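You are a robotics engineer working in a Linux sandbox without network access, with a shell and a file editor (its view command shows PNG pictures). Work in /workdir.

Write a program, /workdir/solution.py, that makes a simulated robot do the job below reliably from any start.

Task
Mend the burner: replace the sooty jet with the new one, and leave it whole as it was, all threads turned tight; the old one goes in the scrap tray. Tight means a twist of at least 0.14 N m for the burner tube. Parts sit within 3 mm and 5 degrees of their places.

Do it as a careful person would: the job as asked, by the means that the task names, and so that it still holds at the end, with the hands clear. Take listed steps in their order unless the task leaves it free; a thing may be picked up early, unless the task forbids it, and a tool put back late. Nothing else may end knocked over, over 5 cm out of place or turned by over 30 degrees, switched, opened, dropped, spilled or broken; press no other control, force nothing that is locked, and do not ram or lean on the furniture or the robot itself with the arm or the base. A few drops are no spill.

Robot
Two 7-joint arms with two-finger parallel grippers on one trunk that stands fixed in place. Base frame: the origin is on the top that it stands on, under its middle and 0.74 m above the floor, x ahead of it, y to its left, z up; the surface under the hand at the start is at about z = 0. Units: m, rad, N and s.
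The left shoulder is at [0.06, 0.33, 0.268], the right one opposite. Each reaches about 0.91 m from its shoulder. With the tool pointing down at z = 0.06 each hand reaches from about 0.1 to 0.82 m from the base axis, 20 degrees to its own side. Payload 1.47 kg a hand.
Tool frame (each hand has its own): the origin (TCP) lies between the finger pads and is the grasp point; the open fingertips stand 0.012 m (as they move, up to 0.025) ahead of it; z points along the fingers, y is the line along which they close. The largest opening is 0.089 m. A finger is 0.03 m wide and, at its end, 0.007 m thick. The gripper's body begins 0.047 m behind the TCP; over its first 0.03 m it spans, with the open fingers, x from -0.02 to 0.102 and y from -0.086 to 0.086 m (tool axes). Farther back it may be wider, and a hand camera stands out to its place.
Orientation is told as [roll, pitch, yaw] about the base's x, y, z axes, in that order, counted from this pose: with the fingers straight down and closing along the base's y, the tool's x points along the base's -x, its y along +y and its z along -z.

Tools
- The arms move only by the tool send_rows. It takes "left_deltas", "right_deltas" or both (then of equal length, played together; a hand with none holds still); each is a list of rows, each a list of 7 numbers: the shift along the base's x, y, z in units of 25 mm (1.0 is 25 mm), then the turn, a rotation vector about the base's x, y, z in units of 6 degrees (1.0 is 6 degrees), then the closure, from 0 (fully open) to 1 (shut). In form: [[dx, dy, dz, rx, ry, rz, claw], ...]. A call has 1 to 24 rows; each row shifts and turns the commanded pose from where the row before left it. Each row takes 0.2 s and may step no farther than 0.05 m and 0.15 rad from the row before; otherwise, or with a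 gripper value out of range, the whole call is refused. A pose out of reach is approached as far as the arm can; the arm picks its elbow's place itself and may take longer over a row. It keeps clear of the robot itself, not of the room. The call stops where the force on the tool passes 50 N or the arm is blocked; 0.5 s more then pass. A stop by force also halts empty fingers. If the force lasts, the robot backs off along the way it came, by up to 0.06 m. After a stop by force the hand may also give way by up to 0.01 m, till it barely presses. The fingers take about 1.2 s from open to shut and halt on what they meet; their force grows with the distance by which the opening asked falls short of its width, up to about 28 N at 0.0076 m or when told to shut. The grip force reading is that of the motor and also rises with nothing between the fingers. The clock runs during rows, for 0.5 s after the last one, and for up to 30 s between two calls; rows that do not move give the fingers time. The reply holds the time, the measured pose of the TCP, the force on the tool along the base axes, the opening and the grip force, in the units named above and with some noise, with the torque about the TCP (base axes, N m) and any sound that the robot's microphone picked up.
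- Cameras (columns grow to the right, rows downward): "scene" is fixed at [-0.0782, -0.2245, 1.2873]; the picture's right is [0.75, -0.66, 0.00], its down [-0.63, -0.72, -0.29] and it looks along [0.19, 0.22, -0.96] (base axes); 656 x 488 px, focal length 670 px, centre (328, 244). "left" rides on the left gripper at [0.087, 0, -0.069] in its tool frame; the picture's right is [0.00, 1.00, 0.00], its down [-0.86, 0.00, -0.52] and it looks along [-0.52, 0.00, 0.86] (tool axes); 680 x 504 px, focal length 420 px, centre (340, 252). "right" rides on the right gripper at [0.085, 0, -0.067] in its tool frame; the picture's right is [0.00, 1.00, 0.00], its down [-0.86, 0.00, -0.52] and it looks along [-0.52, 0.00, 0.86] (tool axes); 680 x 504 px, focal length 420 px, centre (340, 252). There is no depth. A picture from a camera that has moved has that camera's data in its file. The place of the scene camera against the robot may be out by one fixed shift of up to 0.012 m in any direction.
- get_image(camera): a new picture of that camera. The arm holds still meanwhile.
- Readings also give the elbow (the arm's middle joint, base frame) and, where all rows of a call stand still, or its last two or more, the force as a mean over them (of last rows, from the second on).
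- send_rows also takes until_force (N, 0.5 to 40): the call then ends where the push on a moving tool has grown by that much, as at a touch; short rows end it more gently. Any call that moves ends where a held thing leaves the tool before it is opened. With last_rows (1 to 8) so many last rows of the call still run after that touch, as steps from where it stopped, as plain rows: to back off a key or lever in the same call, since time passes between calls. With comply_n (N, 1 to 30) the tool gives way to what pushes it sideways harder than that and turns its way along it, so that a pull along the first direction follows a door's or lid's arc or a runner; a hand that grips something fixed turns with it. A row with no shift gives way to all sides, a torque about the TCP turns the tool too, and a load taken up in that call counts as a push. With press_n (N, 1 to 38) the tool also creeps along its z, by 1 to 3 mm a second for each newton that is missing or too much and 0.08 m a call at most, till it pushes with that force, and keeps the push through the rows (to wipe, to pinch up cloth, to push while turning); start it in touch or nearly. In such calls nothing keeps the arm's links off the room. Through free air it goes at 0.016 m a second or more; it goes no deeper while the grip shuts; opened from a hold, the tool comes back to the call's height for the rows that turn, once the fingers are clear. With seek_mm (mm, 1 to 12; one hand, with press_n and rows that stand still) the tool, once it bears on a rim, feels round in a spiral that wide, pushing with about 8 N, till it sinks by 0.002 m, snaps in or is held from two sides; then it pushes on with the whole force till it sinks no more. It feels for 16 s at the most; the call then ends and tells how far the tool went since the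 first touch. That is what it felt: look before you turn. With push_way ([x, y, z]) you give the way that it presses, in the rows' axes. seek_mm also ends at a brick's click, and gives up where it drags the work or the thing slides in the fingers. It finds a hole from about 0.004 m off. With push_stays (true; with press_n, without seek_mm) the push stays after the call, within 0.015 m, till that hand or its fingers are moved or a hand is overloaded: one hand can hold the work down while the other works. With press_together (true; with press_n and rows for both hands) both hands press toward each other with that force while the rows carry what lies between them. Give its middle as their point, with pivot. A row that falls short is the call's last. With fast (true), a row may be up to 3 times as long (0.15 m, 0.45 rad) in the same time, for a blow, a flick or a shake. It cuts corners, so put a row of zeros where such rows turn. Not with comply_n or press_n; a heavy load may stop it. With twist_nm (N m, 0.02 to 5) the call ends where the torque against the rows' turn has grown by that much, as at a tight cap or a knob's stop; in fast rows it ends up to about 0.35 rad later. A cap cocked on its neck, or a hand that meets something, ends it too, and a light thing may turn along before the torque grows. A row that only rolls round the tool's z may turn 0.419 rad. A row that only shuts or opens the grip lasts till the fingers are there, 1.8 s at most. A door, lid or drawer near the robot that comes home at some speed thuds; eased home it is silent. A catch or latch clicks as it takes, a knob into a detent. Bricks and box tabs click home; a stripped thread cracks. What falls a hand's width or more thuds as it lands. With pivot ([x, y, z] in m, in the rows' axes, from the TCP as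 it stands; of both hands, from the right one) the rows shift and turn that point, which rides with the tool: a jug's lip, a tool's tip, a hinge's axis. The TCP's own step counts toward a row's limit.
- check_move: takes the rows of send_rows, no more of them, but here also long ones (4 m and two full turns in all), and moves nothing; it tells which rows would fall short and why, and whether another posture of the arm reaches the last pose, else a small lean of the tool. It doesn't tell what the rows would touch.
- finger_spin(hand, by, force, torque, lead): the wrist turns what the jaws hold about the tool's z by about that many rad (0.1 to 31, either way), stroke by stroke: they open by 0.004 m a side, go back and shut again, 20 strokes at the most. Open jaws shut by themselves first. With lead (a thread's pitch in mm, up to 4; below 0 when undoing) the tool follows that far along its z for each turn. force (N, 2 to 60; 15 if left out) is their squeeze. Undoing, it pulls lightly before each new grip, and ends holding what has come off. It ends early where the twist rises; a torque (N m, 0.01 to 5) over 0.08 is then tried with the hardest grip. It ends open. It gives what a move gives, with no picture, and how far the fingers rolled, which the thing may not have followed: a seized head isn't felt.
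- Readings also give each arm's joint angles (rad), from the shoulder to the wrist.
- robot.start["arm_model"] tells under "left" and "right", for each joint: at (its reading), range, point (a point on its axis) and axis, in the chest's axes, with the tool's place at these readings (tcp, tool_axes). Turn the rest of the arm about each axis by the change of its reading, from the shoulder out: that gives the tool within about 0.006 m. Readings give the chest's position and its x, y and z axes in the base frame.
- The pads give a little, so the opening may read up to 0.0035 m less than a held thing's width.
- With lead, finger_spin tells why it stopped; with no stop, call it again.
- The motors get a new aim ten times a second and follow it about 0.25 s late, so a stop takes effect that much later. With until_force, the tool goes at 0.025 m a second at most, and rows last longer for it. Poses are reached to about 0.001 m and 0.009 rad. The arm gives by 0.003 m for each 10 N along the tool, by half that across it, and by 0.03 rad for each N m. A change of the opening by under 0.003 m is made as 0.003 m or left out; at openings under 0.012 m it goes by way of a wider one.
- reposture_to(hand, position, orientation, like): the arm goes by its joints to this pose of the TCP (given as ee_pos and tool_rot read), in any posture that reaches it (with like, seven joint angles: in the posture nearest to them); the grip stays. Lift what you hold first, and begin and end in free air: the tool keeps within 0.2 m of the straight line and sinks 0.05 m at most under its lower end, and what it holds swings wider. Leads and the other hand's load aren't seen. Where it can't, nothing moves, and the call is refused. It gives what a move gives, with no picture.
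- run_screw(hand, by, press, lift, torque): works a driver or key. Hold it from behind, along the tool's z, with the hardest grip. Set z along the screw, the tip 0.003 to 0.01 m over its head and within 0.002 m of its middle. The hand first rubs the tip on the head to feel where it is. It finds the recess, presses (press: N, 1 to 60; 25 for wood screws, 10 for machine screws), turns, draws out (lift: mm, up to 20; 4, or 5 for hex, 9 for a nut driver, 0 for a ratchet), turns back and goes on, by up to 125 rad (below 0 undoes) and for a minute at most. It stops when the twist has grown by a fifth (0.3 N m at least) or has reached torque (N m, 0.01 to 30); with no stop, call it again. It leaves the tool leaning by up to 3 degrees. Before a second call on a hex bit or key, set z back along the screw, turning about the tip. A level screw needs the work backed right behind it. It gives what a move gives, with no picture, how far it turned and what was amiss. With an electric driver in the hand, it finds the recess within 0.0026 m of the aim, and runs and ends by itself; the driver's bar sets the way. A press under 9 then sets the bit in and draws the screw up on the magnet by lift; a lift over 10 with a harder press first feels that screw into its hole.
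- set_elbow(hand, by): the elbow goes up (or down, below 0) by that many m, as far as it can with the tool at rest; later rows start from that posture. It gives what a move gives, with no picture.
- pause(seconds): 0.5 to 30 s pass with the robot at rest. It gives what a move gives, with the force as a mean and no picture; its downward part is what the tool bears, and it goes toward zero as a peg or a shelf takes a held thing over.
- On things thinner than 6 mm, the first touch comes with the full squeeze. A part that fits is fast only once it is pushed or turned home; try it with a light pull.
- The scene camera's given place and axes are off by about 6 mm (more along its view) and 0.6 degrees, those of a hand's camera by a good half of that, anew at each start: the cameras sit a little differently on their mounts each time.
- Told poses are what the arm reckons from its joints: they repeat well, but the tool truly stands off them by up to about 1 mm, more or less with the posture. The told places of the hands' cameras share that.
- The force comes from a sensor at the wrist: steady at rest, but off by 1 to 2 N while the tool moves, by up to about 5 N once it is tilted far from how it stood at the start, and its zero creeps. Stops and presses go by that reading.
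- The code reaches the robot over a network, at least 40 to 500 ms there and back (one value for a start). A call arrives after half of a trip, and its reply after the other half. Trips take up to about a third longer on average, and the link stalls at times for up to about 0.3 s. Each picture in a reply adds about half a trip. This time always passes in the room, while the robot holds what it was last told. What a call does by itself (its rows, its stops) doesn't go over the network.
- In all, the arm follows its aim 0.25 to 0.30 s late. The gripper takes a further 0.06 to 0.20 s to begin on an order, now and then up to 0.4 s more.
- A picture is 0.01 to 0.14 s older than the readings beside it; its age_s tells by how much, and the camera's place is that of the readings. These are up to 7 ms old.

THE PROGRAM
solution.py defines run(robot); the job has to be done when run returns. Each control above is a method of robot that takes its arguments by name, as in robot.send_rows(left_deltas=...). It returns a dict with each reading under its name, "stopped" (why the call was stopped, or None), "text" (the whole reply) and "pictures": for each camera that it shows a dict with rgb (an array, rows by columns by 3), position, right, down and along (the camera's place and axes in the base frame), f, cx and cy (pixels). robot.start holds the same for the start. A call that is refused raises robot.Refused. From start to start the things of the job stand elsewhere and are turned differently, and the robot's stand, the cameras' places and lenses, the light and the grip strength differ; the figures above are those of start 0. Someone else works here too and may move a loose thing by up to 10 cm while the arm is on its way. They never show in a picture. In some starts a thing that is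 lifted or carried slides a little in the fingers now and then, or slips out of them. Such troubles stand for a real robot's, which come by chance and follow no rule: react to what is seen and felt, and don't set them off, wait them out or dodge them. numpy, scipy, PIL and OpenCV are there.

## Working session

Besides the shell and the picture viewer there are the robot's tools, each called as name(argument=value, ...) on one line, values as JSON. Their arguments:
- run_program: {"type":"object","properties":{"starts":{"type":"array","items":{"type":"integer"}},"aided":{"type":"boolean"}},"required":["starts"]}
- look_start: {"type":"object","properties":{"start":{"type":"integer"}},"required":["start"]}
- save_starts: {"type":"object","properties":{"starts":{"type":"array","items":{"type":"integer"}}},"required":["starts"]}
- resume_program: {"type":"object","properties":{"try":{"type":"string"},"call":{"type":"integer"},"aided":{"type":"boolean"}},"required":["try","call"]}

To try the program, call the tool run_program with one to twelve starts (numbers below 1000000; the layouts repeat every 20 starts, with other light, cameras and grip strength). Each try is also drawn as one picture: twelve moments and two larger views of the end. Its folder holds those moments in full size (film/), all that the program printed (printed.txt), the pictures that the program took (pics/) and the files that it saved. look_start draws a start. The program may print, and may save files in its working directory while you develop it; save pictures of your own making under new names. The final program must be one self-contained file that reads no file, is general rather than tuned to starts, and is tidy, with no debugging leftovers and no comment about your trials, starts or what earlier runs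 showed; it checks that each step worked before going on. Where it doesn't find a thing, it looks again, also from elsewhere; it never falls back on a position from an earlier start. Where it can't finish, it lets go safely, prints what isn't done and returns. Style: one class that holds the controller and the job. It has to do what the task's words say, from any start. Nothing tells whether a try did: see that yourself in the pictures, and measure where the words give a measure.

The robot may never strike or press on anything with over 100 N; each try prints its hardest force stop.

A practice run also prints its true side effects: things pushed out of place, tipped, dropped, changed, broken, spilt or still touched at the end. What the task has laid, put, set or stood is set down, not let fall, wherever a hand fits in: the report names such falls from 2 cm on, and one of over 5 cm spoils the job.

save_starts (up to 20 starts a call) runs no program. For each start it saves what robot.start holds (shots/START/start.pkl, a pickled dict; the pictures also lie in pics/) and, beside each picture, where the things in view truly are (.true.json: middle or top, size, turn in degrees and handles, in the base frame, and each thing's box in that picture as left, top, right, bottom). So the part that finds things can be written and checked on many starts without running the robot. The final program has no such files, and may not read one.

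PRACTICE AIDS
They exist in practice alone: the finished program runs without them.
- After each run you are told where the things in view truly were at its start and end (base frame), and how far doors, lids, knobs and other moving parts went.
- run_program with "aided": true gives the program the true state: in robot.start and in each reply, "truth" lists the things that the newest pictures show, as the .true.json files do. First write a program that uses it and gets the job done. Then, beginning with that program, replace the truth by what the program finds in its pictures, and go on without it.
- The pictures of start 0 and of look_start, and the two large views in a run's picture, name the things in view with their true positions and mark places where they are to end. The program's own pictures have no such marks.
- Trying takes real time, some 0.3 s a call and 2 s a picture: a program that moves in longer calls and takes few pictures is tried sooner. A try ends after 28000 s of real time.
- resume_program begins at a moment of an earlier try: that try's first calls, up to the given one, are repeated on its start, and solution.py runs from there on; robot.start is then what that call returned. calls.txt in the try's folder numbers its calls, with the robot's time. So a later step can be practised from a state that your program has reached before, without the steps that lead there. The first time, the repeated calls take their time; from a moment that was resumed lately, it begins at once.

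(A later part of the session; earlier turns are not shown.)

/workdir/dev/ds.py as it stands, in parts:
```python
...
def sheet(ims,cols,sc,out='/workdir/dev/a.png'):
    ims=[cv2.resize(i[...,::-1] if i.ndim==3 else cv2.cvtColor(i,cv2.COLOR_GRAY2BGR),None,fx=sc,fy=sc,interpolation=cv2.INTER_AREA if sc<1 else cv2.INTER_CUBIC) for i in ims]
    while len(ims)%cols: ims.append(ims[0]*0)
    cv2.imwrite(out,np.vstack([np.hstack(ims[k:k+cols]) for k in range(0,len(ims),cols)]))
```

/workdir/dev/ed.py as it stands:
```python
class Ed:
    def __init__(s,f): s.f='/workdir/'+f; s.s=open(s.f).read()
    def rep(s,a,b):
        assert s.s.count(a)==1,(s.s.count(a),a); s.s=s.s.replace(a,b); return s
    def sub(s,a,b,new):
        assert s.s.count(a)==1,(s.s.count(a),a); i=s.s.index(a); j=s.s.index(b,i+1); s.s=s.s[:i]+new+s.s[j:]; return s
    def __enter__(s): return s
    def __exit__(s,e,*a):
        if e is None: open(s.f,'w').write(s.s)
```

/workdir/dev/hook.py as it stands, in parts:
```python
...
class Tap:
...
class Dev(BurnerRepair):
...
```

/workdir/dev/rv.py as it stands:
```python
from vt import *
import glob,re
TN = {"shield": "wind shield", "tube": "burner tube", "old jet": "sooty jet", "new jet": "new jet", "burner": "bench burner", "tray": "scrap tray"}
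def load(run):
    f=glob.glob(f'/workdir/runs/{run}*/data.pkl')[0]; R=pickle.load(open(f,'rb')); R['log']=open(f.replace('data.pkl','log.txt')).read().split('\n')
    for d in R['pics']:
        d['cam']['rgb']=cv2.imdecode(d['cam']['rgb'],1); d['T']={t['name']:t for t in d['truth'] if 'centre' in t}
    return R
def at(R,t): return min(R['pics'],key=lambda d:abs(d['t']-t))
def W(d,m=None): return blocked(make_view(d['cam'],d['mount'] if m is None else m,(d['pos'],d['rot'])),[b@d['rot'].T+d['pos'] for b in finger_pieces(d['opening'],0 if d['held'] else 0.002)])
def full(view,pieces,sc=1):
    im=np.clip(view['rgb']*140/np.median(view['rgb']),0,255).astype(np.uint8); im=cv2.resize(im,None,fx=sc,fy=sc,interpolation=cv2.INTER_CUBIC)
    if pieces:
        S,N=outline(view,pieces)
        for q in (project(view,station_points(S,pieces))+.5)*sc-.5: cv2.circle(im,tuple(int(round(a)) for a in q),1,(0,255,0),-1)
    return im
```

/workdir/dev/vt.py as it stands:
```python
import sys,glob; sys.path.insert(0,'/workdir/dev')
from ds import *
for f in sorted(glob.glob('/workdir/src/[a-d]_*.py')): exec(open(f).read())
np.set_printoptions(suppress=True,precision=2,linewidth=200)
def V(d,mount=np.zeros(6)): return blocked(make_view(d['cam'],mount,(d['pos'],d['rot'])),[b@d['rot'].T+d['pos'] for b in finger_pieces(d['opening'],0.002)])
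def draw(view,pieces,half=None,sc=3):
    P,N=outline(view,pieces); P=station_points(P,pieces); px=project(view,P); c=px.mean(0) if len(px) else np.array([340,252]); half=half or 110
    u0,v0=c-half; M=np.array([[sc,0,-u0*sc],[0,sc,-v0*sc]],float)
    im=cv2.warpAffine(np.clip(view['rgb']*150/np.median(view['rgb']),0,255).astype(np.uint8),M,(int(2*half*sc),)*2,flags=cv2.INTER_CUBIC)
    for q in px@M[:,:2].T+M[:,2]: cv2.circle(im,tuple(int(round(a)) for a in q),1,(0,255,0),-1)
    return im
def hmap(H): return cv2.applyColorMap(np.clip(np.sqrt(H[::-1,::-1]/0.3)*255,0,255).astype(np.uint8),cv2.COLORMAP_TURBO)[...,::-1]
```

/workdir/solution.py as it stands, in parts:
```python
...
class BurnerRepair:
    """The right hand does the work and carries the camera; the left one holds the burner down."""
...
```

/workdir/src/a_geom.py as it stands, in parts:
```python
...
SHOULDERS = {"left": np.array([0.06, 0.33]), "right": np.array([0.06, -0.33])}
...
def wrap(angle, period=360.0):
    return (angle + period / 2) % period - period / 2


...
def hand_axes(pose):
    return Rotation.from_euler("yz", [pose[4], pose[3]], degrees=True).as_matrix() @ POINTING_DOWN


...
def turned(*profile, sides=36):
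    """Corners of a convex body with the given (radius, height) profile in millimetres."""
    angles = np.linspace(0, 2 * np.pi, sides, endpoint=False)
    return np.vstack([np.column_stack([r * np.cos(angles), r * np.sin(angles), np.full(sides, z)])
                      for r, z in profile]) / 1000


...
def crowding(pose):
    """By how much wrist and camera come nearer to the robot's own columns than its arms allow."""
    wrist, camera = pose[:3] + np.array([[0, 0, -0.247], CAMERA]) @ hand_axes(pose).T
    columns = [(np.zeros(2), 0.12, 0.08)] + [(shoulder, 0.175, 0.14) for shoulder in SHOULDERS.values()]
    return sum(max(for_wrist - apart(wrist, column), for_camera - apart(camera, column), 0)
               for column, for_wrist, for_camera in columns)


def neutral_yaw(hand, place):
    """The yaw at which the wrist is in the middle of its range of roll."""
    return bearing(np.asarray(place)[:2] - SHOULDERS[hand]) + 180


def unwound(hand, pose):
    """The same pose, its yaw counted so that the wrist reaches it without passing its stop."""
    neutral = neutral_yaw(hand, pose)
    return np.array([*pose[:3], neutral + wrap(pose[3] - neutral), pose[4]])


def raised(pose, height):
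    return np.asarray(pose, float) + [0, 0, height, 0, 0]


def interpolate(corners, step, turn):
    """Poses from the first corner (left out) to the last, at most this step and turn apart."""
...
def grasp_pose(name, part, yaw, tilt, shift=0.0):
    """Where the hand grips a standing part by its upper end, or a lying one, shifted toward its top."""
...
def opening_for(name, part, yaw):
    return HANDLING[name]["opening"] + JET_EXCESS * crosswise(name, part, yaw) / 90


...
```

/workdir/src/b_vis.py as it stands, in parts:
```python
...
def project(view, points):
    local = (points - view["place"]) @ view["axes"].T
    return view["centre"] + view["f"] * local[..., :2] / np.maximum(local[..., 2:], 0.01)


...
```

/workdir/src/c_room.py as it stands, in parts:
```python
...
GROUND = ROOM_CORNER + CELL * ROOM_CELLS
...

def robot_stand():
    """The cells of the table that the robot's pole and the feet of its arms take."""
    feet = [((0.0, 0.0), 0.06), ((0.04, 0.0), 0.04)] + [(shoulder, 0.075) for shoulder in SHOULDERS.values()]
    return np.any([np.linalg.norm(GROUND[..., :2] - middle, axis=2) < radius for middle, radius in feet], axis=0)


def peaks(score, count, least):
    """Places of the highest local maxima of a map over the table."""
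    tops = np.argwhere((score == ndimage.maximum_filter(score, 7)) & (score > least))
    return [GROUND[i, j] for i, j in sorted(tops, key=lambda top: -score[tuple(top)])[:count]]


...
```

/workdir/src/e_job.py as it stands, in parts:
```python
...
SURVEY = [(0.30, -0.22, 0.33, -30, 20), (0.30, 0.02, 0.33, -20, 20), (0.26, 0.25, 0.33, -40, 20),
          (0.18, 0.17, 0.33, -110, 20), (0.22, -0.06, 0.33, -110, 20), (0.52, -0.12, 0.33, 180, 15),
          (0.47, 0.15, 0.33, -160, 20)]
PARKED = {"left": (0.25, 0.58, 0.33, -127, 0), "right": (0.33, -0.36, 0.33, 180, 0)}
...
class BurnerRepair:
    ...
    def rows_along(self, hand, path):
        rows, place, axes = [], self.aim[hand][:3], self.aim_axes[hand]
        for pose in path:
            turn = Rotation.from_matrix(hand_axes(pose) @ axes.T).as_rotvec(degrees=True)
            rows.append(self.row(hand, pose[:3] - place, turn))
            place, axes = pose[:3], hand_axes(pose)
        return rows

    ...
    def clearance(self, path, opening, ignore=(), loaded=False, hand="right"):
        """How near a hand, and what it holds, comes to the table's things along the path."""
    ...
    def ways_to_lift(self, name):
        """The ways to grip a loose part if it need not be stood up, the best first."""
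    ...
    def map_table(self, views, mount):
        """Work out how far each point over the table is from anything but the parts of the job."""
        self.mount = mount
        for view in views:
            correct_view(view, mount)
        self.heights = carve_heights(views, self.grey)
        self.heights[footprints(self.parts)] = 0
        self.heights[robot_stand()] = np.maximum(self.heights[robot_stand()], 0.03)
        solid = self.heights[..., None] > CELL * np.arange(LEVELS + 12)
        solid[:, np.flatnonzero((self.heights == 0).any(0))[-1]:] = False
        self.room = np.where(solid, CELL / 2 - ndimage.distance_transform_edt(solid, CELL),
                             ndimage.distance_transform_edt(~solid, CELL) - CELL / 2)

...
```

View /workdir/dev/a.png

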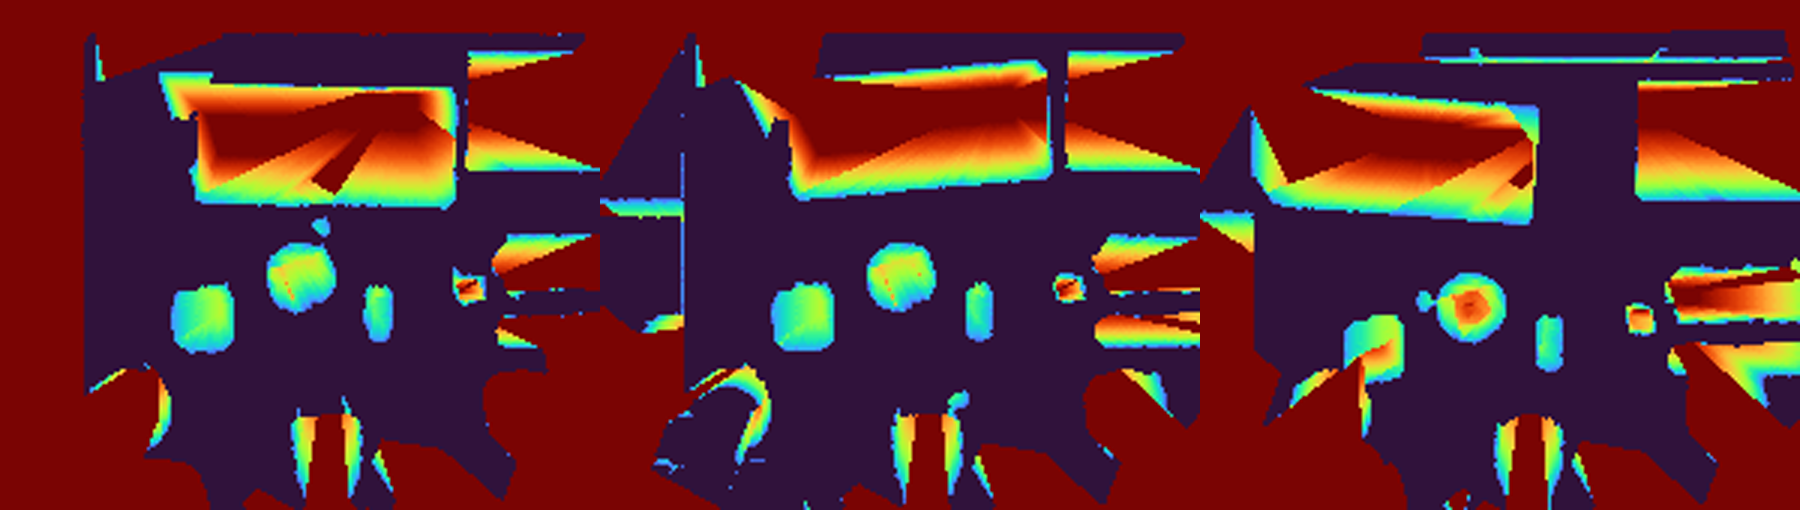

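```bash
cd /workdir/dev; cat > x.py <<'EOF'
from ed import Ed
with Ed('src/e_job.py') as e:
    e.rep('''(0.52, -0.12, 0.33, 180, 15),
          (0.47, 0.15, 0.33, -160, 20)]''','''(0.52, -0.14, 0.33, 180, 15),
          (0.50, 0.03, 0.33, -170, 18), (0.46, 0.19, 0.33, -160, 20)]''')
EOF
python x.py; cat > dry.py <<'EOF'

# ---- dry planner
_match = match
class Dry(BurnerRepair):
    def setup(s, src, robot=None):
        import copy
        s.__dict__.update(copy.deepcopy({k: v for k, v in src.items() if k != 'robot'})); s.robot = robot or s; s.real = robot; s.real_aim = copy.deepcopy((s.aim, s.aim_axes))
        s.out = []; s.state = dict(s.state); s.state['text'] = 'snap'; s.worst = {}; s.checks = 0; s.setbacks = 0; s.chance = np.random.default_rng(0); s.unloaded = 0
        return s
    class Refused(Exception): pass
    def note(s, *a, **k): pass
    def send(s, *a, **k): return True
    def sync(s, hand): pass
    def measured(s, hand): return s.aim[hand], s.aim_axes[hand]
    def grips(s, *a): return True
    def set_opening(s, hand, o): s.opening[hand] = o; s.state[hand + '_opening'] = 0.076
    def follow(s, hand, goals, *a, **k): s.aim[hand] = np.array(goals[-1]); s.aim_axes[hand] = hand_axes(goals[-1]); return True
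    def feel(s, hand, goal, force=3., step=0): s.follow(hand, [raised(goal, 0.006 * (force == 2.5))]); return 0.001 * (force == 2.5)
    def press(s, *a, **k): pass
    def roll(s, angle, *a, **k): s.follow('right', [s.aim['right'] + [0, 0, 0, angle, 0]]); return k.get('twist_nm') != 0.08 or a[0] > 6
    def lifts_free(s): return True
    def tighten(s, l): return True
    def look(s): return {}
    def confirm(s, *a, **k): pass
    def check_grip(s, v): pass
    def seen_height(s, n): return 0
    def find(s, n): raise KeyError(n)
    def in_reach(s, hand, corners):
        g = corners[-1]; s.checks += 1
        if s.real is None:
            fl = g[:3] - 0.247 * hand_axes(g)[:, 2]
            return crowding(g) < 0.012 and np.linalg.norm(fl - np.r_[SHOULDERS[hand], 0.268]) < 0.715
        keep = s.aim, s.aim_axes; s.aim, s.aim_axes = s.real_aim
        try:
            a = s.aim[hand]; path = interpolate([a, raised(a, max(0.3 - a[2], 0)), raised(g, max(0.3 - g[2], 0)), g], 0.12, 40)[:24]
            t = s.real.r.check_move(**{f'{hand}_deltas': s.rows_along(hand, path)})['text']; ok = 'every row is in reach' in t
            s.out.append(('check', hand, g, t)); return ok
        finally: s.aim, s.aim_axes = keep
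    def choose(s, hand, poses, openings, hover=0., ignore=(), costs=0., least=0.002):
        import sys
        p = super().choose(hand, poses, openings, hover, ignore, costs, least); who = sys._getframe(1).f_code.co_name
        room = None if p is None else s.clearance([raised(p, u) for u in (0, .02, .05, .1)], np.min(openings), ignore, hand=hand)
        s.out.append((who, hand, p, room)); return p
    def route(s, hand, goal):
        r = super().route(hand, goal)
        return r
    def go(s, steps=('take_off_shield', 'take_off_tube', 'scrap_old_jet', 'fit_new_jet', 'screw_on_tube', 'put_shield_back')):
        global match
        match = lambda views, name, guesses, span: (guesses[-1], 1.0)
        try:
            for n in steps:
                s.out.append(('step', n, None, None)); getattr(s, n)()
            return 'ok'
        except Setback as e: return f'FAIL {n}: {e}'
        finally: match = _match
    def brief(s):
        o = []
        for w, h, p, r in s.out:
            if w == 'step': o.append('|')
            elif w == 'check':
                if 'every row' not in r: o.append('x')
            elif p is None: o.append(f'{w[:4]}:None')
            else: o.append(f'{w[:4]}{"L" * (h == "left")}({p[0]*1e3:.0f},{p[1]*1e3:.0f},{p[3] - neutral_yaw(h, p):.0f},{p[4]:.0f}){r*1e3:.0f}')
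        return ' '.join(o)
_run = run
def run(robot):
    global STOP
    STOP = 'take_off_shield'; tap = Tap(robot); job = tap.job = Dev(tap)
    try: job.run()
    except KeyboardInterrupt: pass
    open('log.txt', 'w').write('\n'.join(tap.log) + '\n')
    pickle.dump(dict(pics=tap.pics, heights=job.heights, grey=job.grey, parts=job.parts, kept=job.kept_free), open('data.pkl', 'wb'))
    job.state = {k: v for k, v in job.state.items() if k != 'pictures'}
    d = Dry.__new__(Dry).setup(job.__dict__, tap); r = d.go(); print(r); open('dry.txt', 'w').write(r + '\n' + d.brief() + '\n'); pickle.dump(d.out, open('dry.pkl', 'wb'))
EOF
cat > off.py <<'EOF'
import sys,pickle,glob,time
exec(''.join(open(f).read() for f in sorted(glob.glob('/workdir/src/[a-e]_*.py'))+['/workdir/dev/hook.py','/workdir/dev/dry.py']))
def job(run,step='take_off_shield'):
    d=pickle.load(open(glob.glob(f'/workdir/runs/{run}*/state_{step}.pkl')[0],'rb')); d['room']=d['room'].astype(float); return Dry.__new__(Dry).setup(d)
if __name__=='__main__':
    for r in sys.argv[1:]:
        j=job(r); t=time.time(); print(r,j.go(),round(time.time()-t,1),j.brief())
EOF
python off.py 037_start104 037_start118 037_start102 033_start116
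```

```text
037_start104 FAIL fit_new_jet: neither hand gets at the new jet 1.2 | pick(286,45,-89,0)75 set_(200,-15,-96,0)13 | pick(286,45,-132,0)50 set_(365,180,132,0)39 | plan(289,41,-113,-12)32 scra(216,205,-104,0)19 | pick:None pick:None pick:None
037_start118 FAIL fit_new_jet: neither hand gets at the new jet 1.3 | pick(285,45,-119,0)37 set_(185,0,-129,0)13 | pick(285,45,-132,0)52 set_(365,180,132,0)20 | plan(288,41,-113,-12)23 scra(215,204,-134,0)18 | pick:None pick:None pick:None
037_start102 ok 2.4 | pick(236,95,-38,0)75 set_(170,30,-93,0)3 | pick(236,95,-132,0)39 set_(395,-60,161,0)16 | plan(236,90,-152,-12)21 scra(169,251,-109,-12)9 | pick:None pick(246,174,25,15)13 set_(350,-136,-154,15)20 pick(342,-130,-65,45)13 line(252,78,-110,-45)18 fit_(236,95,-128,0)22 | pick(395,-60,-129,0)12 line(236,95,12,0)43 | pick(170,30,17,0)7 line(236,95,52,0)102
033_start116 ok 2.2 | pick(335,146,0,0)88 set_(245,90,19,0)20 | pick(335,146,-132,0)51 set_(470,105,145,0)12 | plan(337,141,-135,-12)27 scra(266,306,-132,0)39 | pick:None pick(211,-43,-92,15)16 set_(435,-66,-95,15)10 pick(435,-67,-95,45)31 line(347,125,-118,-45)31 fit_(335,146,-120,0)32 | pick(470,105,133,0)12 line(335,146,132,0)62 | pick(245,90,-96,0)18 line(335,146,-60,0)73
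```

```bash
cd /workdir/dev; cat > t11.py <<'EOF'
from rv import *
R=load('037_start104'); ims=[]
for k in (0,1,3,4,9,10):
    d=R['pics'][k]; v=W(d,R['pics'][-1]['mount'])
    pc=[turned((45,0),(45,.1))]+[turned((20,z),(20,z+.1)) for z in (50,100,150,200,250)]
    im=full(v,None)
    for p in pc:
        for q in project(v,p): cv2.circle(im,tuple(int(round(a)) for a in np.clip(q,-999,999)),1,(0,255,0),-1)
    ims.append(im)
sheet(ims,3,.9)
EOF
python t11.py; cat > t14.py <<'EOF'
from off import *
for r in ('037_start104','037_start118'):
    j=job(r,'fit_new_jet'); n='new jet'; p=j.parts[n]; print(p)
    o=[]
    for w in j.ways_to_lift(n):
        g=unwound('right',grasp_pose(n,p,*w)); o.append((round(j.clearance([raised(g,u) for u in (0,.02,.05,.1)],opening_for(n,p,w[0]),(n,))*1000),round(crowding(g)*1000),round(wrap(w[0]-p[3])),*w[1:]))
    print(sorted(o)[::-1][:8])
EOF
python t14.py
```

```text
[  0.1  -0.1   0.  100.3   0. ]
[(-17, 0, 90, -15), (-18, 12, -90, 30), (-22, 0, 0, -15, -0.01), (-23, 0, 0, -15, 0), (-24, 18, -90, 15), (-27, 19, 0, 0, -0.01), (-29, 11, -180, 15, 0), (-30, 0, 0, -15, 0.01)]
[  0.4   0.    0.  243.1   0. ]
[(-9, 0, -180, -15, 0.01), (-12, 0, 90, 0), (-15, 0, 90, -15), (-16, 0, 0, 30, 0.01), (-16, 0, 0, 30, 0), (-16, 0, 0, 30, -0.01), (-18, 0, 0, 15, 0.01), (-20, 0, -180, -15, 0)]
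```

View /workdir/dev/a.png

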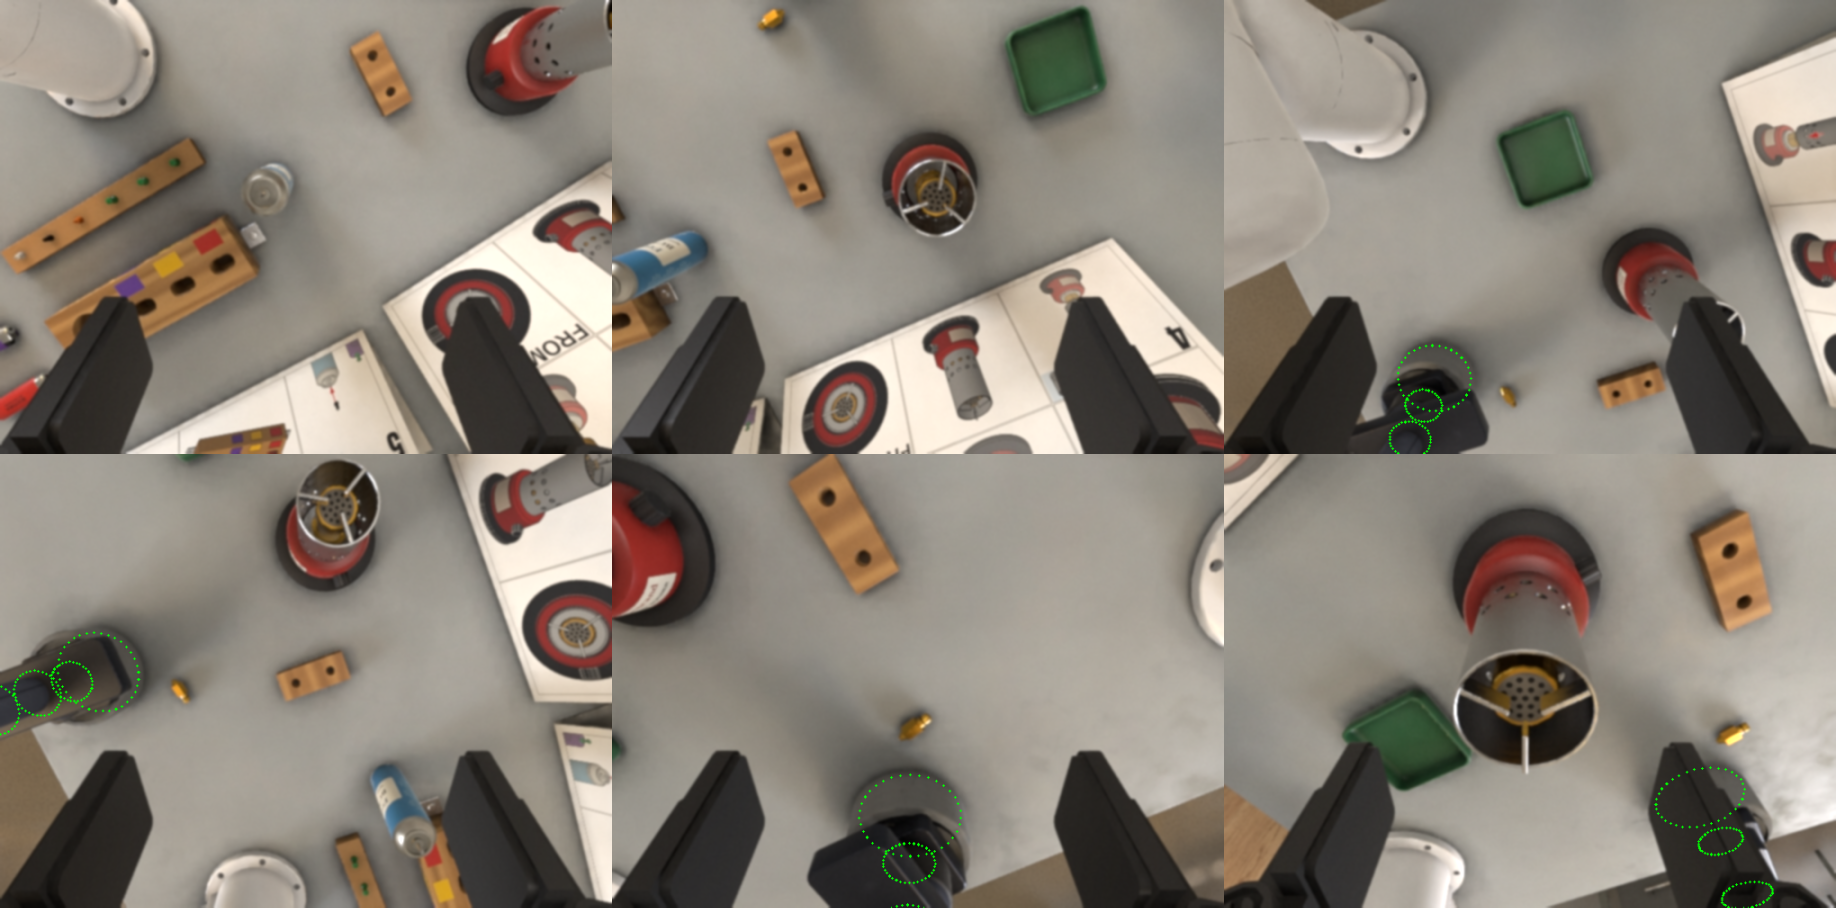

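```bash
cd /workdir; cat src/[a-e]_*.py > solution.py; cat >> solution.py <<'EOF'

def run(robot):
    j = BurnerRepair(robot); j.opening['right'] = 0.028
    def chk(pose):
        pose = unwound('right', pose); a = j.aim['right']
        path = interpolate([a, np.array([0.25, -0.1, 0.3, *pose[3:]]), np.array([0.2, -0.1, pose[2] + 0.05, *pose[3:]]), pose], 0.12, 40)[:24]
        t = robot.check_move(right_deltas=j.rows_along('right', path))['text']
        return 'ok' if 'every row is in reach' in t else ('A' if 'other arm' in t else 'B' if 'body' in t else 'R') + ('!' if 'no clear posture' in t else '.')
    for yaw, tilt in ((180, 0), (180, -20), (100, 0)):
        print('yaw', yaw, tilt)
        for y in (0, -0.05, -0.08, -0.11):
            print(y, [chk(np.array([x, y, 0.03, yaw, tilt])) for x in (0.02, 0.05, 0.07, 0.09, 0.11, 0.13, 0.15)])
    part = np.array([0.079, -0.051, 0.006, 100, 0])
    for turn in (0, 180, 90, -90):
        print(turn, [(tilt, chk(grasp_pose('new jet', part, 100 + turn, tilt))) for tilt in (0, -15, -30, 15, 30)])
EOF
```

```text
(no output)
```

run_program(starts=[104], aided=true)

```text
start 104: the program ran to its end; ended at 29 s after 104 calls; force stops 0; side effects: none; picture: runs/039_start104/film.png
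truly, at the start (base frame, m): wind shield middle [0.285, 0.045, 0.109], turned -90.0 degrees; new jet middle [0.079, -0.051, 0.006], turned -153.0 degrees; burner tube middle [0.285, 0.045, 0.104], turned -90.0 degrees; scrap tray top [0.215, 0.205, 0.004], turned -90.0 degrees; burner leaflet middle [0.53, 0.017, 0.133], turned -85.0 degrees; bench burner middle [0.285, 0.045, 0.038], turned -90.0 degrees; small gas can middle [0.265, -0.235, 0.07], turned -90.0 degrees; scrap tray middle [0.215, 0.205, 0.009], turned -90.0 degrees
truly, at the end (base frame, m): wind shield middle [0.285, 0.045, 0.109], turned -90.0 degrees; new jet middle [0.079, -0.051, 0.006], turned -153.0 degrees; burner tube middle [0.285, 0.045, 0.104], turned -90.0 degrees; scrap tray top [0.215, 0.205, 0.004], turned -90.0 degrees; burner leaflet middle [0.53, 0.017, 0.133], turned -85.0 degrees; bench burner middle [0.285, 0.045, 0.038], turned -90.0 degrees; small gas can middle [0.265, -0.235, 0.07], turned -90.0 degrees; scrap tray middle [0.215, 0.205, 0.009], turned -90.0 degrees
yaw 180 0
0 ['B!', 'B!', 'ok', 'ok', 'ok', 'ok', 'ok']
-0.05 ['B!', 'B!', 'ok', 'ok', 'ok', 'ok', 'ok']
-0.08 ['B!', 'B!', 'ok', 'ok', 'ok', 'ok', 'ok']
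-0.11 ['B!', 'ok', 'ok', 'ok', 'ok', 'ok', 'ok']
yaw 180 -20
0 ['B!', 'ok', 'ok', 'ok', 'ok', 'ok', 'ok']
-0.05 ['B!', 'B!', 'ok', 'ok', 'ok', 'ok', 'ok']
-0.08 ['B!', 'B!', 'ok', 'ok', 'ok', 'ok', 'ok']
-0.11 ['B!', 'ok', 'ok', 'ok', 'ok', 'ok', 'ok']
yaw 100 0
0 ['B!', 'B!', 'B!', 'B!', 'B!', 'ok', 'ok']
-0.05 ['B!', 'B!', 'B!', 'ok', 'ok', 'ok', 'ok']
-0.08 ['ok', 'ok', 'ok', 'ok', 'ok', 'ok', 'ok']
-0.11 ['ok', 'ok', 'ok', 'ok', 'ok', 'ok', 'ok']
0 [(0, 'B!'), (-15, 'B!'), (-30, 'B!'), (15, 'B!'), (30, 'B!')]
180 [(0, 'ok'), (-15, 'B!'), (-30, 'B!'), (15, 'B!'), (30, 'B!')]
90 [(0, 'ok'), (-15, 'ok'), (-30, 'B!'), (15, 'B!'), (30, 'B!')]
-90 [(0, 'ok'), (-15, 'B!'), (-30, 'B!'), (15, 'ok'), (30, 'B!')]
```

```bash
cd /workdir/dev; cat > x.py <<'EOF'
from ed import Ed
with Ed('src/c_room.py') as e:
    e.sub('def robot_stand(','def peaks(','''def add_robot_stand(heights):
    """Enter the robot's trunk, which hides what is close round it, and the feet of its arms."""
    x, y = GROUND[..., 0], GROUND[..., 1]
    heights[(x < 0.075) & (np.abs(y) < 0.085)] = 0
    heights[np.hypot(x, y) < 0.05] = 0.045
    heights[(x < 0.035) & (np.abs(y) < 0.026)] = 0.13
    for shoulder in SHOULDERS.values():
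        foot = np.hypot(x - shoulder[0], y - shoulder[1]) < 0.075
        heights[foot] = np.maximum(heights[foot], 0.03)


''')
with Ed('src/a_geom.py') as e:
    e.rep('(np.zeros(2), 0.12, 0.08)','(np.zeros(2), 0.09, 0.08)')
with Ed('src/e_job.py') as e:
    e.rep('self.heights[robot_stand()] = np.maximum(self.heights[robot_stand()], 0.03)','add_robot_stand(self.heights)')
EOF
python x.py; cd ..; cat src/[a-e]_*.py dev/hook.py dev/dry.py > solution.py; python -c "import ast;ast.parse(open('solution.py').read())"; grep -c . solution.py
```

```text
1486
```

run_program(starts=[124,138,122,120,121,123,125,126,127,128], aided=true)

```text
start 124: the program ran to its end; ended at 60 s after 56 calls; force stops 0; side effects: none; picture: runs/040_start124/film.png
truly, at the start (base frame, m): wind shield middle [0.285, 0.045, 0.109], turned -90.0 degrees; burner tube middle [0.285, 0.045, 0.104], turned -90.0 degrees; burner leaflet middle [0.53, 0.017, 0.133], turned -85.0 degrees; bench burner middle [0.285, 0.045, 0.038], turned -90.0 degrees; small gas can middle [0.265, -0.235, 0.07], turned -90.0 degrees; scrap tray middle [0.215, 0.205, 0.009], turned -90.0 degrees
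truly, at the end (base frame, m): wind shield middle [0.285, 0.045, 0.109], turned -90.0 degrees; new jet middle [0.079, -0.051, 0.006], turned -153.0 degrees; burner tube middle [0.285, 0.045, 0.104], turned -90.0 degrees; scrap tray top [0.215, 0.205, 0.004], turned -90.0 degrees; bench burner middle [0.285, 0.045, 0.038], turned -90.0 degrees; small gas can middle [0.265, -0.235, 0.07], turned -90.0 degrees; scrap tray middle [0.215, 0.205, 0.009], turned -90.0 degrees; burner leaflet middle [0.53, 0.017, 0.133], turned -85.0 degrees
ok

start 138: the program ran to its end; ended at 52 s after 48 calls; force stops 0; side effects: none; picture: runs/040_start138/film.png
truly, at the start (base frame, m): wind shield middle [0.285, 0.045, 0.109], turned -90.0 degrees; new jet middle [0.369, 0.012, 0.006], turned -11.0 degrees; burner tube middle [0.285, 0.045, 0.104], turned -90.0 degrees; scrap tray top [0.215, 0.205, 0.004], turned -90.0 degrees; burner leaflet middle [0.504, 0.003, 0.133], turned -91.0 degrees; scrap tray middle [0.215, 0.205, 0.009], turned -90.0 degrees; bench burner middle [0.285, 0.045, 0.038], turned -90.0 degrees; small gas can middle [0.265, -0.235, 0.07], turned -90.0 degrees
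truly, at the end (base frame, m): wind shield middle [0.285, 0.045, 0.109], turned -90.0 degrees; new jet middle [0.369, 0.012, 0.006], turned -11.0 degrees; burner tube middle [0.285, 0.045, 0.104], turned -90.0 degrees; scrap tray top [0.215, 0.205, 0.004], turned -90.0 degrees; burner leaflet middle [0.504, 0.003, 0.133], turned -91.0 degrees; bench burner middle [0.285, 0.045, 0.038], turned -90.0 degrees; small gas can middle [0.265, -0.235, 0.07], turned -90.0 degrees; scrap tray middle [0.215, 0.205, 0.009], turned -90.0 degrees
ok

start 122: the program ran to its end; ended at 55 s after 44 calls; force stops 0; side effects: none; picture: runs/040_start122/film.png
truly, at the start (base frame, m): wind shield middle [0.235, 0.095, 0.109], turned -90.0 degrees; new jet middle [0.245, 0.173, 0.006], turned 110.0 degrees; burner tube middle [0.235, 0.095, 0.104], turned -90.0 degrees; scrap tray top [0.165, 0.255, 0.004], turned -90.0 degrees; burner leaflet middle [0.487, 0.201, 0.133], turned -95.0 degrees; bench burner middle [0.235, 0.095, 0.038], turned -90.0 degrees; small gas can middle [0.215, -0.185, 0.07], turned -90.0 degrees; scrap tray middle [0.165, 0.255, 0.009], turned -90.0 degrees
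truly, at the end (base frame, m): wind shield middle [0.235, 0.095, 0.109], turned -90.0 degrees; new jet middle [0.245, 0.173, 0.006], turned 110.0 degrees; burner tube middle [0.235, 0.095, 0.104], turned -90.0 degrees; scrap tray top [0.165, 0.255, 0.004], turned -90.0 degrees; scrap tray middle [0.165, 0.255, 0.009], turned -90.0 degrees; bench burner middle [0.235, 0.095, 0.038], turned -90.0 degrees; burner leaflet middle [0.487, 0.201, 0.133], turned -95.0 degrees; small gas can middle [0.215, -0.185, 0.07], turned -90.0 degrees
FAIL scrap_old_jet: the hands do not get at the old jet

start 120: the program ran to its end; ended at 57 s after 41 calls; force stops 0; side effects: none; picture: runs/040_start120/film.png
truly, at the start (base frame, m): wind shield middle [0.285, 0.045, 0.109], turned -90.0 degrees; new jet middle [0.113, -0.131, 0.006], turned -45.0 degrees; burner tube middle [0.285, 0.045, 0.104], turned -90.0 degrees; scrap tray top [0.215, 0.205, 0.004], turned -90.0 degrees; burner leaflet middle [0.538, 0.105, 0.133], turned -84.0 degrees; bench burner middle [0.285, 0.045, 0.038], turned -90.0 degrees; small gas can middle [0.265, -0.235, 0.07], turned -90.0 degrees; scrap tray middle [0.215, 0.205, 0.009], turned -90.0 degrees
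truly, at the end (base frame, m): wind shield middle [0.285, 0.045, 0.109], turned -90.0 degrees; new jet middle [0.113, -0.131, 0.006], turned -45.0 degrees; burner tube middle [0.285, 0.045, 0.104], turned -90.0 degrees; scrap tray top [0.215, 0.205, 0.004], turned -90.0 degrees; small gas can middle [0.265, -0.235, 0.07], turned -90.0 degrees; bench burner middle [0.285, 0.045, 0.038], turned -90.0 degrees; scrap tray middle [0.215, 0.205, 0.009], turned -90.0 degrees; burner leaflet middle [0.538, 0.105, 0.133], turned -84.0 degrees
FAIL fit_new_jet: there is no room to set the new jet down

start 121: the program ran to its end; ended at 46 s after 40 calls; force stops 0; side effects: none; picture: runs/040_start121/film.png
truly, at the start (base frame, m): wind shield middle [0.335, 0.045, 0.109], turned -90.0 degrees; new jet middle [0.343, -0.051, 0.006], turned -127.0 degrees; burner tube middle [0.335, 0.045, 0.104], turned -90.0 degrees; scrap tray top [0.265, 0.205, 0.004], turned -90.0 degrees; small gas can middle [0.315, -0.235, 0.07], turned -90.0 degrees; bench burner middle [0.335, 0.045, 0.038], turned -90.0 degrees; burner leaflet middle [0.574, 0.03, 0.133], turned -101.0 degrees; scrap tray middle [0.265, 0.205, 0.009], turned -90.0 degrees
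truly, at the end (base frame, m): wind shield middle [0.335, 0.045, 0.109], turned -90.0 degrees; new jet middle [0.343, -0.051, 0.006], turned -127.0 degrees; burner tube middle [0.335, 0.045, 0.104], turned -90.0 degrees; scrap tray top [0.265, 0.205, 0.004], turned -90.0 degrees; bench burner middle [0.335, 0.045, 0.038], turned -90.0 degrees; burner leaflet middle [0.574, 0.03, 0.133], turned -101.0 degrees; scrap tray middle [0.265, 0.205, 0.009], turned -90.0 degrees
FAIL fit_new_jet: there is no room to set the new jet down

start 123: the program ran to its end; ended at 57 s after 43 calls; force stops 0; side effects: none; picture: runs/040_start123/film.png
truly, at the start (base frame, m): wind shield middle [0.285, 0.045, 0.109], turned -90.0 degrees; new jet middle [0.329, -0.106, 0.006], turned 105.0 degrees; burner tube middle [0.285, 0.045, 0.104], turned -90.0 degrees; scrap tray top [0.215, 0.205, 0.004], turned -90.0 degrees; burner leaflet middle [0.495, 0.092, 0.133], turned -86.0 degrees; small gas can middle [0.265, -0.235, 0.07], turned -90.0 degrees; scrap tray middle [0.215, 0.205, 0.009], turned -90.0 degrees; bench burner middle [0.285, 0.045, 0.038], turned -90.0 degrees; refill leaflet middle [0.564, -0.445, 0.133], turned -90.0 degrees; thumbtack middle [0.195, -0.315, 0.016], turned -90.0 degrees; thumbtack middle [0.195, -0.355, 0.016], turned -90.0 degrees
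truly, at the end (base frame, m): wind shield middle [0.285, 0.045, 0.109], turned -90.0 degrees; new jet middle [0.329, -0.106, 0.006], turned 105.0 degrees; burner tube middle [0.285, 0.045, 0.104], turned -90.0 degrees; scrap tray top [0.215, 0.205, 0.004], turned -90.0 degrees; small gas can middle [0.265, -0.235, 0.07], turned -90.0 degrees; bench burner middle [0.285, 0.045, 0.038], turned -90.0 degrees; thumbtack middle [0.195, -0.315, 0.016], turned -90.0 degrees; burner leaflet middle [0.495, 0.092, 0.133], turned -86.0 degrees; thumbtack middle [0.195, -0.355, 0.016], turned -90.0 degrees; thumbtack middle [0.195, -0.395, 0.016], turned -90.0 degrees; scrap tray middle [0.215, 0.205, 0.009], turned -90.0 degrees; refill leaflet middle [0.564, -0.445, 0.133], turned -90.0 degrees
FAIL fit_new_jet: there is no room to set the new jet down

start 125: the program ran to its end; ended at 73 s after 48 calls; force stops 0; side effects: none; picture: runs/040_start125/film.png
truly, at the start (base frame, m): wind shield middle [0.335, 0.045, 0.109], turned -90.0 degrees; new jet middle [0.366, -0.157, 0.006], turned 160.0 degrees; burner tube middle [0.335, 0.045, 0.104], turned -90.0 degrees; scrap tray top [0.21, -0.001, 0.004], turned 19.0 degrees; small gas can middle [0.315, -0.235, 0.07], turned -90.0 degrees; bench burner middle [0.335, 0.045, 0.038], turned -90.0 degrees; burner leaflet middle [0.583, 0.115, 0.133], turned -81.0 degrees; scrap tray middle [0.21, -0.001, 0.009], turned 19.0 degrees; refill leaflet middle [0.614, -0.445, 0.133], turned -90.0 degrees
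truly, at the end (base frame, m): wind shield middle [0.335, 0.045, 0.109], turned -90.0 degrees; new jet middle [0.366, -0.157, 0.006], turned 160.0 degrees; burner tube middle [0.335, 0.045, 0.104], turned -90.0 degrees; scrap tray top [0.21, -0.001, 0.004], turned 19.0 degrees; small gas can middle [0.315, -0.235, 0.07], turned -90.0 degrees; bench burner middle [0.335, 0.045, 0.038], turned -90.0 degrees; scrap tray middle [0.21, -0.001, 0.009], turned 19.0 degrees; burner leaflet middle [0.583, 0.115, 0.133], turned -81.0 degrees; refill leaflet middle [0.614, -0.445, 0.133], turned -90.0 degrees
ok

start 126: the program ran to its end; ended at 83 s after 74 calls; force stops 0; side effects: none; picture: runs/040_start126/film.png
truly, at the start (base frame, m): wind shield middle [0.335, 0.145, 0.109], turned -90.0 degrees; burner tube middle [0.335, 0.145, 0.104], turned -90.0 degrees; scrap tray top [0.265, 0.305, 0.004], turned -90.0 degrees; burner leaflet middle [0.509, 0.117, 0.133], turned -89.0 degrees; bench burner middle [0.335, 0.145, 0.038], turned -90.0 degrees; small gas can middle [0.315, -0.135, 0.07], turned -90.0 degrees; scrap tray middle [0.265, 0.305, 0.009], turned -90.0 degrees
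truly, at the end (base frame, m): wind shield middle [0.335, 0.145, 0.109], turned -90.0 degrees; new jet middle [0.066, 0.158, 0.006], turned 38.0 degrees; burner tube middle [0.335, 0.145, 0.104], turned -90.0 degrees; scrap tray top [0.265, 0.305, 0.004], turned -90.0 degrees; scrap tray middle [0.265, 0.305, 0.009], turned -90.0 degrees; bench burner middle [0.335, 0.145, 0.038], turned -90.0 degrees; small gas can middle [0.315, -0.135, 0.07], turned -90.0 degrees; burner leaflet middle [0.509, 0.117, 0.133], turned -89.0 degrees
FAIL take_off_shield: the hand does not get at the shield

start 127: the program ran to its end; ended at 51 s after 47 calls; force stops 0; side effects: none; picture: runs/040_start127/film.png
truly, at the start (base frame, m): wind shield middle [0.335, 0.145, 0.109], turned -90.0 degrees; new jet middle [0.082, 0.141, 0.006], turned 170.0 degrees; burner tube middle [0.335, 0.145, 0.104], turned -90.0 degrees; scrap tray top [0.265, 0.305, 0.004], turned -90.0 degrees; burner leaflet middle [0.561, 0.114, 0.133], turned -90.0 degrees; small gas can middle [0.315, -0.135, 0.07], turned -90.0 degrees; bench burner middle [0.335, 0.145, 0.038], turned -90.0 degrees; scrap tray middle [0.265, 0.305, 0.009], turned -90.0 degrees
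truly, at the end (base frame, m): wind shield middle [0.335, 0.145, 0.109], turned -90.0 degrees; new jet middle [0.082, 0.141, 0.006], turned 170.0 degrees; burner tube middle [0.335, 0.145, 0.104], turned -90.0 degrees; scrap tray top [0.265, 0.305, 0.004], turned -90.0 degrees; scrap tray middle [0.265, 0.305, 0.009], turned -90.0 degrees; bench burner middle [0.335, 0.145, 0.038], turned -90.0 degrees; small gas can middle [0.315, -0.135, 0.07], turned -90.0 degrees
FAIL take_off_shield: the hand does not get at the shield

start 128: the program ran to its end; ended at 69 s after 49 calls; force stops 0; side effects: none; picture: runs/040_start128/film.png
truly, at the start (base frame, m): wind shield middle [0.285, 0.045, 0.109], turned -90.0 degrees; new jet middle [0.239, -0.144, 0.006], turned -164.0 degrees; burner tube middle [0.285, 0.045, 0.104], turned -90.0 degrees; scrap tray top [0.215, 0.205, 0.004], turned -90.0 degrees; bench burner middle [0.285, 0.045, 0.038], turned -90.0 degrees; small gas can middle [0.265, -0.235, 0.07], turned -90.0 degrees; burner leaflet middle [0.567, 0.129, 0.133], turned -86.0 degrees; scrap tray middle [0.215, 0.205, 0.009], turned -90.0 degrees; thumbtack middle [0.195, -0.315, 0.016], turned -90.0 degrees; thumbtack middle [0.195, -0.355, 0.016], turned -90.0 degrees
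truly, at the end (base frame, m): wind shield middle [0.285, 0.045, 0.109], turned -90.0 degrees; new jet middle [0.239, -0.144, 0.006], turned -164.0 degrees; burner tube middle [0.285, 0.045, 0.104], turned -90.0 degrees; scrap tray top [0.215, 0.205, 0.004], turned -90.0 degrees; small gas can middle [0.265, -0.235, 0.07], turned -90.0 degrees; thumbtack middle [0.195, -0.315, 0.016], turned -90.0 degrees; thumbtack middle [0.195, -0.355, 0.016], turned -90.0 degrees; bench burner middle [0.285, 0.045, 0.038], turned -90.0 degrees; thumbtack middle [0.195, -0.395, 0.016], turned -90.0 degrees; scrap tray middle [0.215, 0.205, 0.009], turned -90.0 degrees
ok
```

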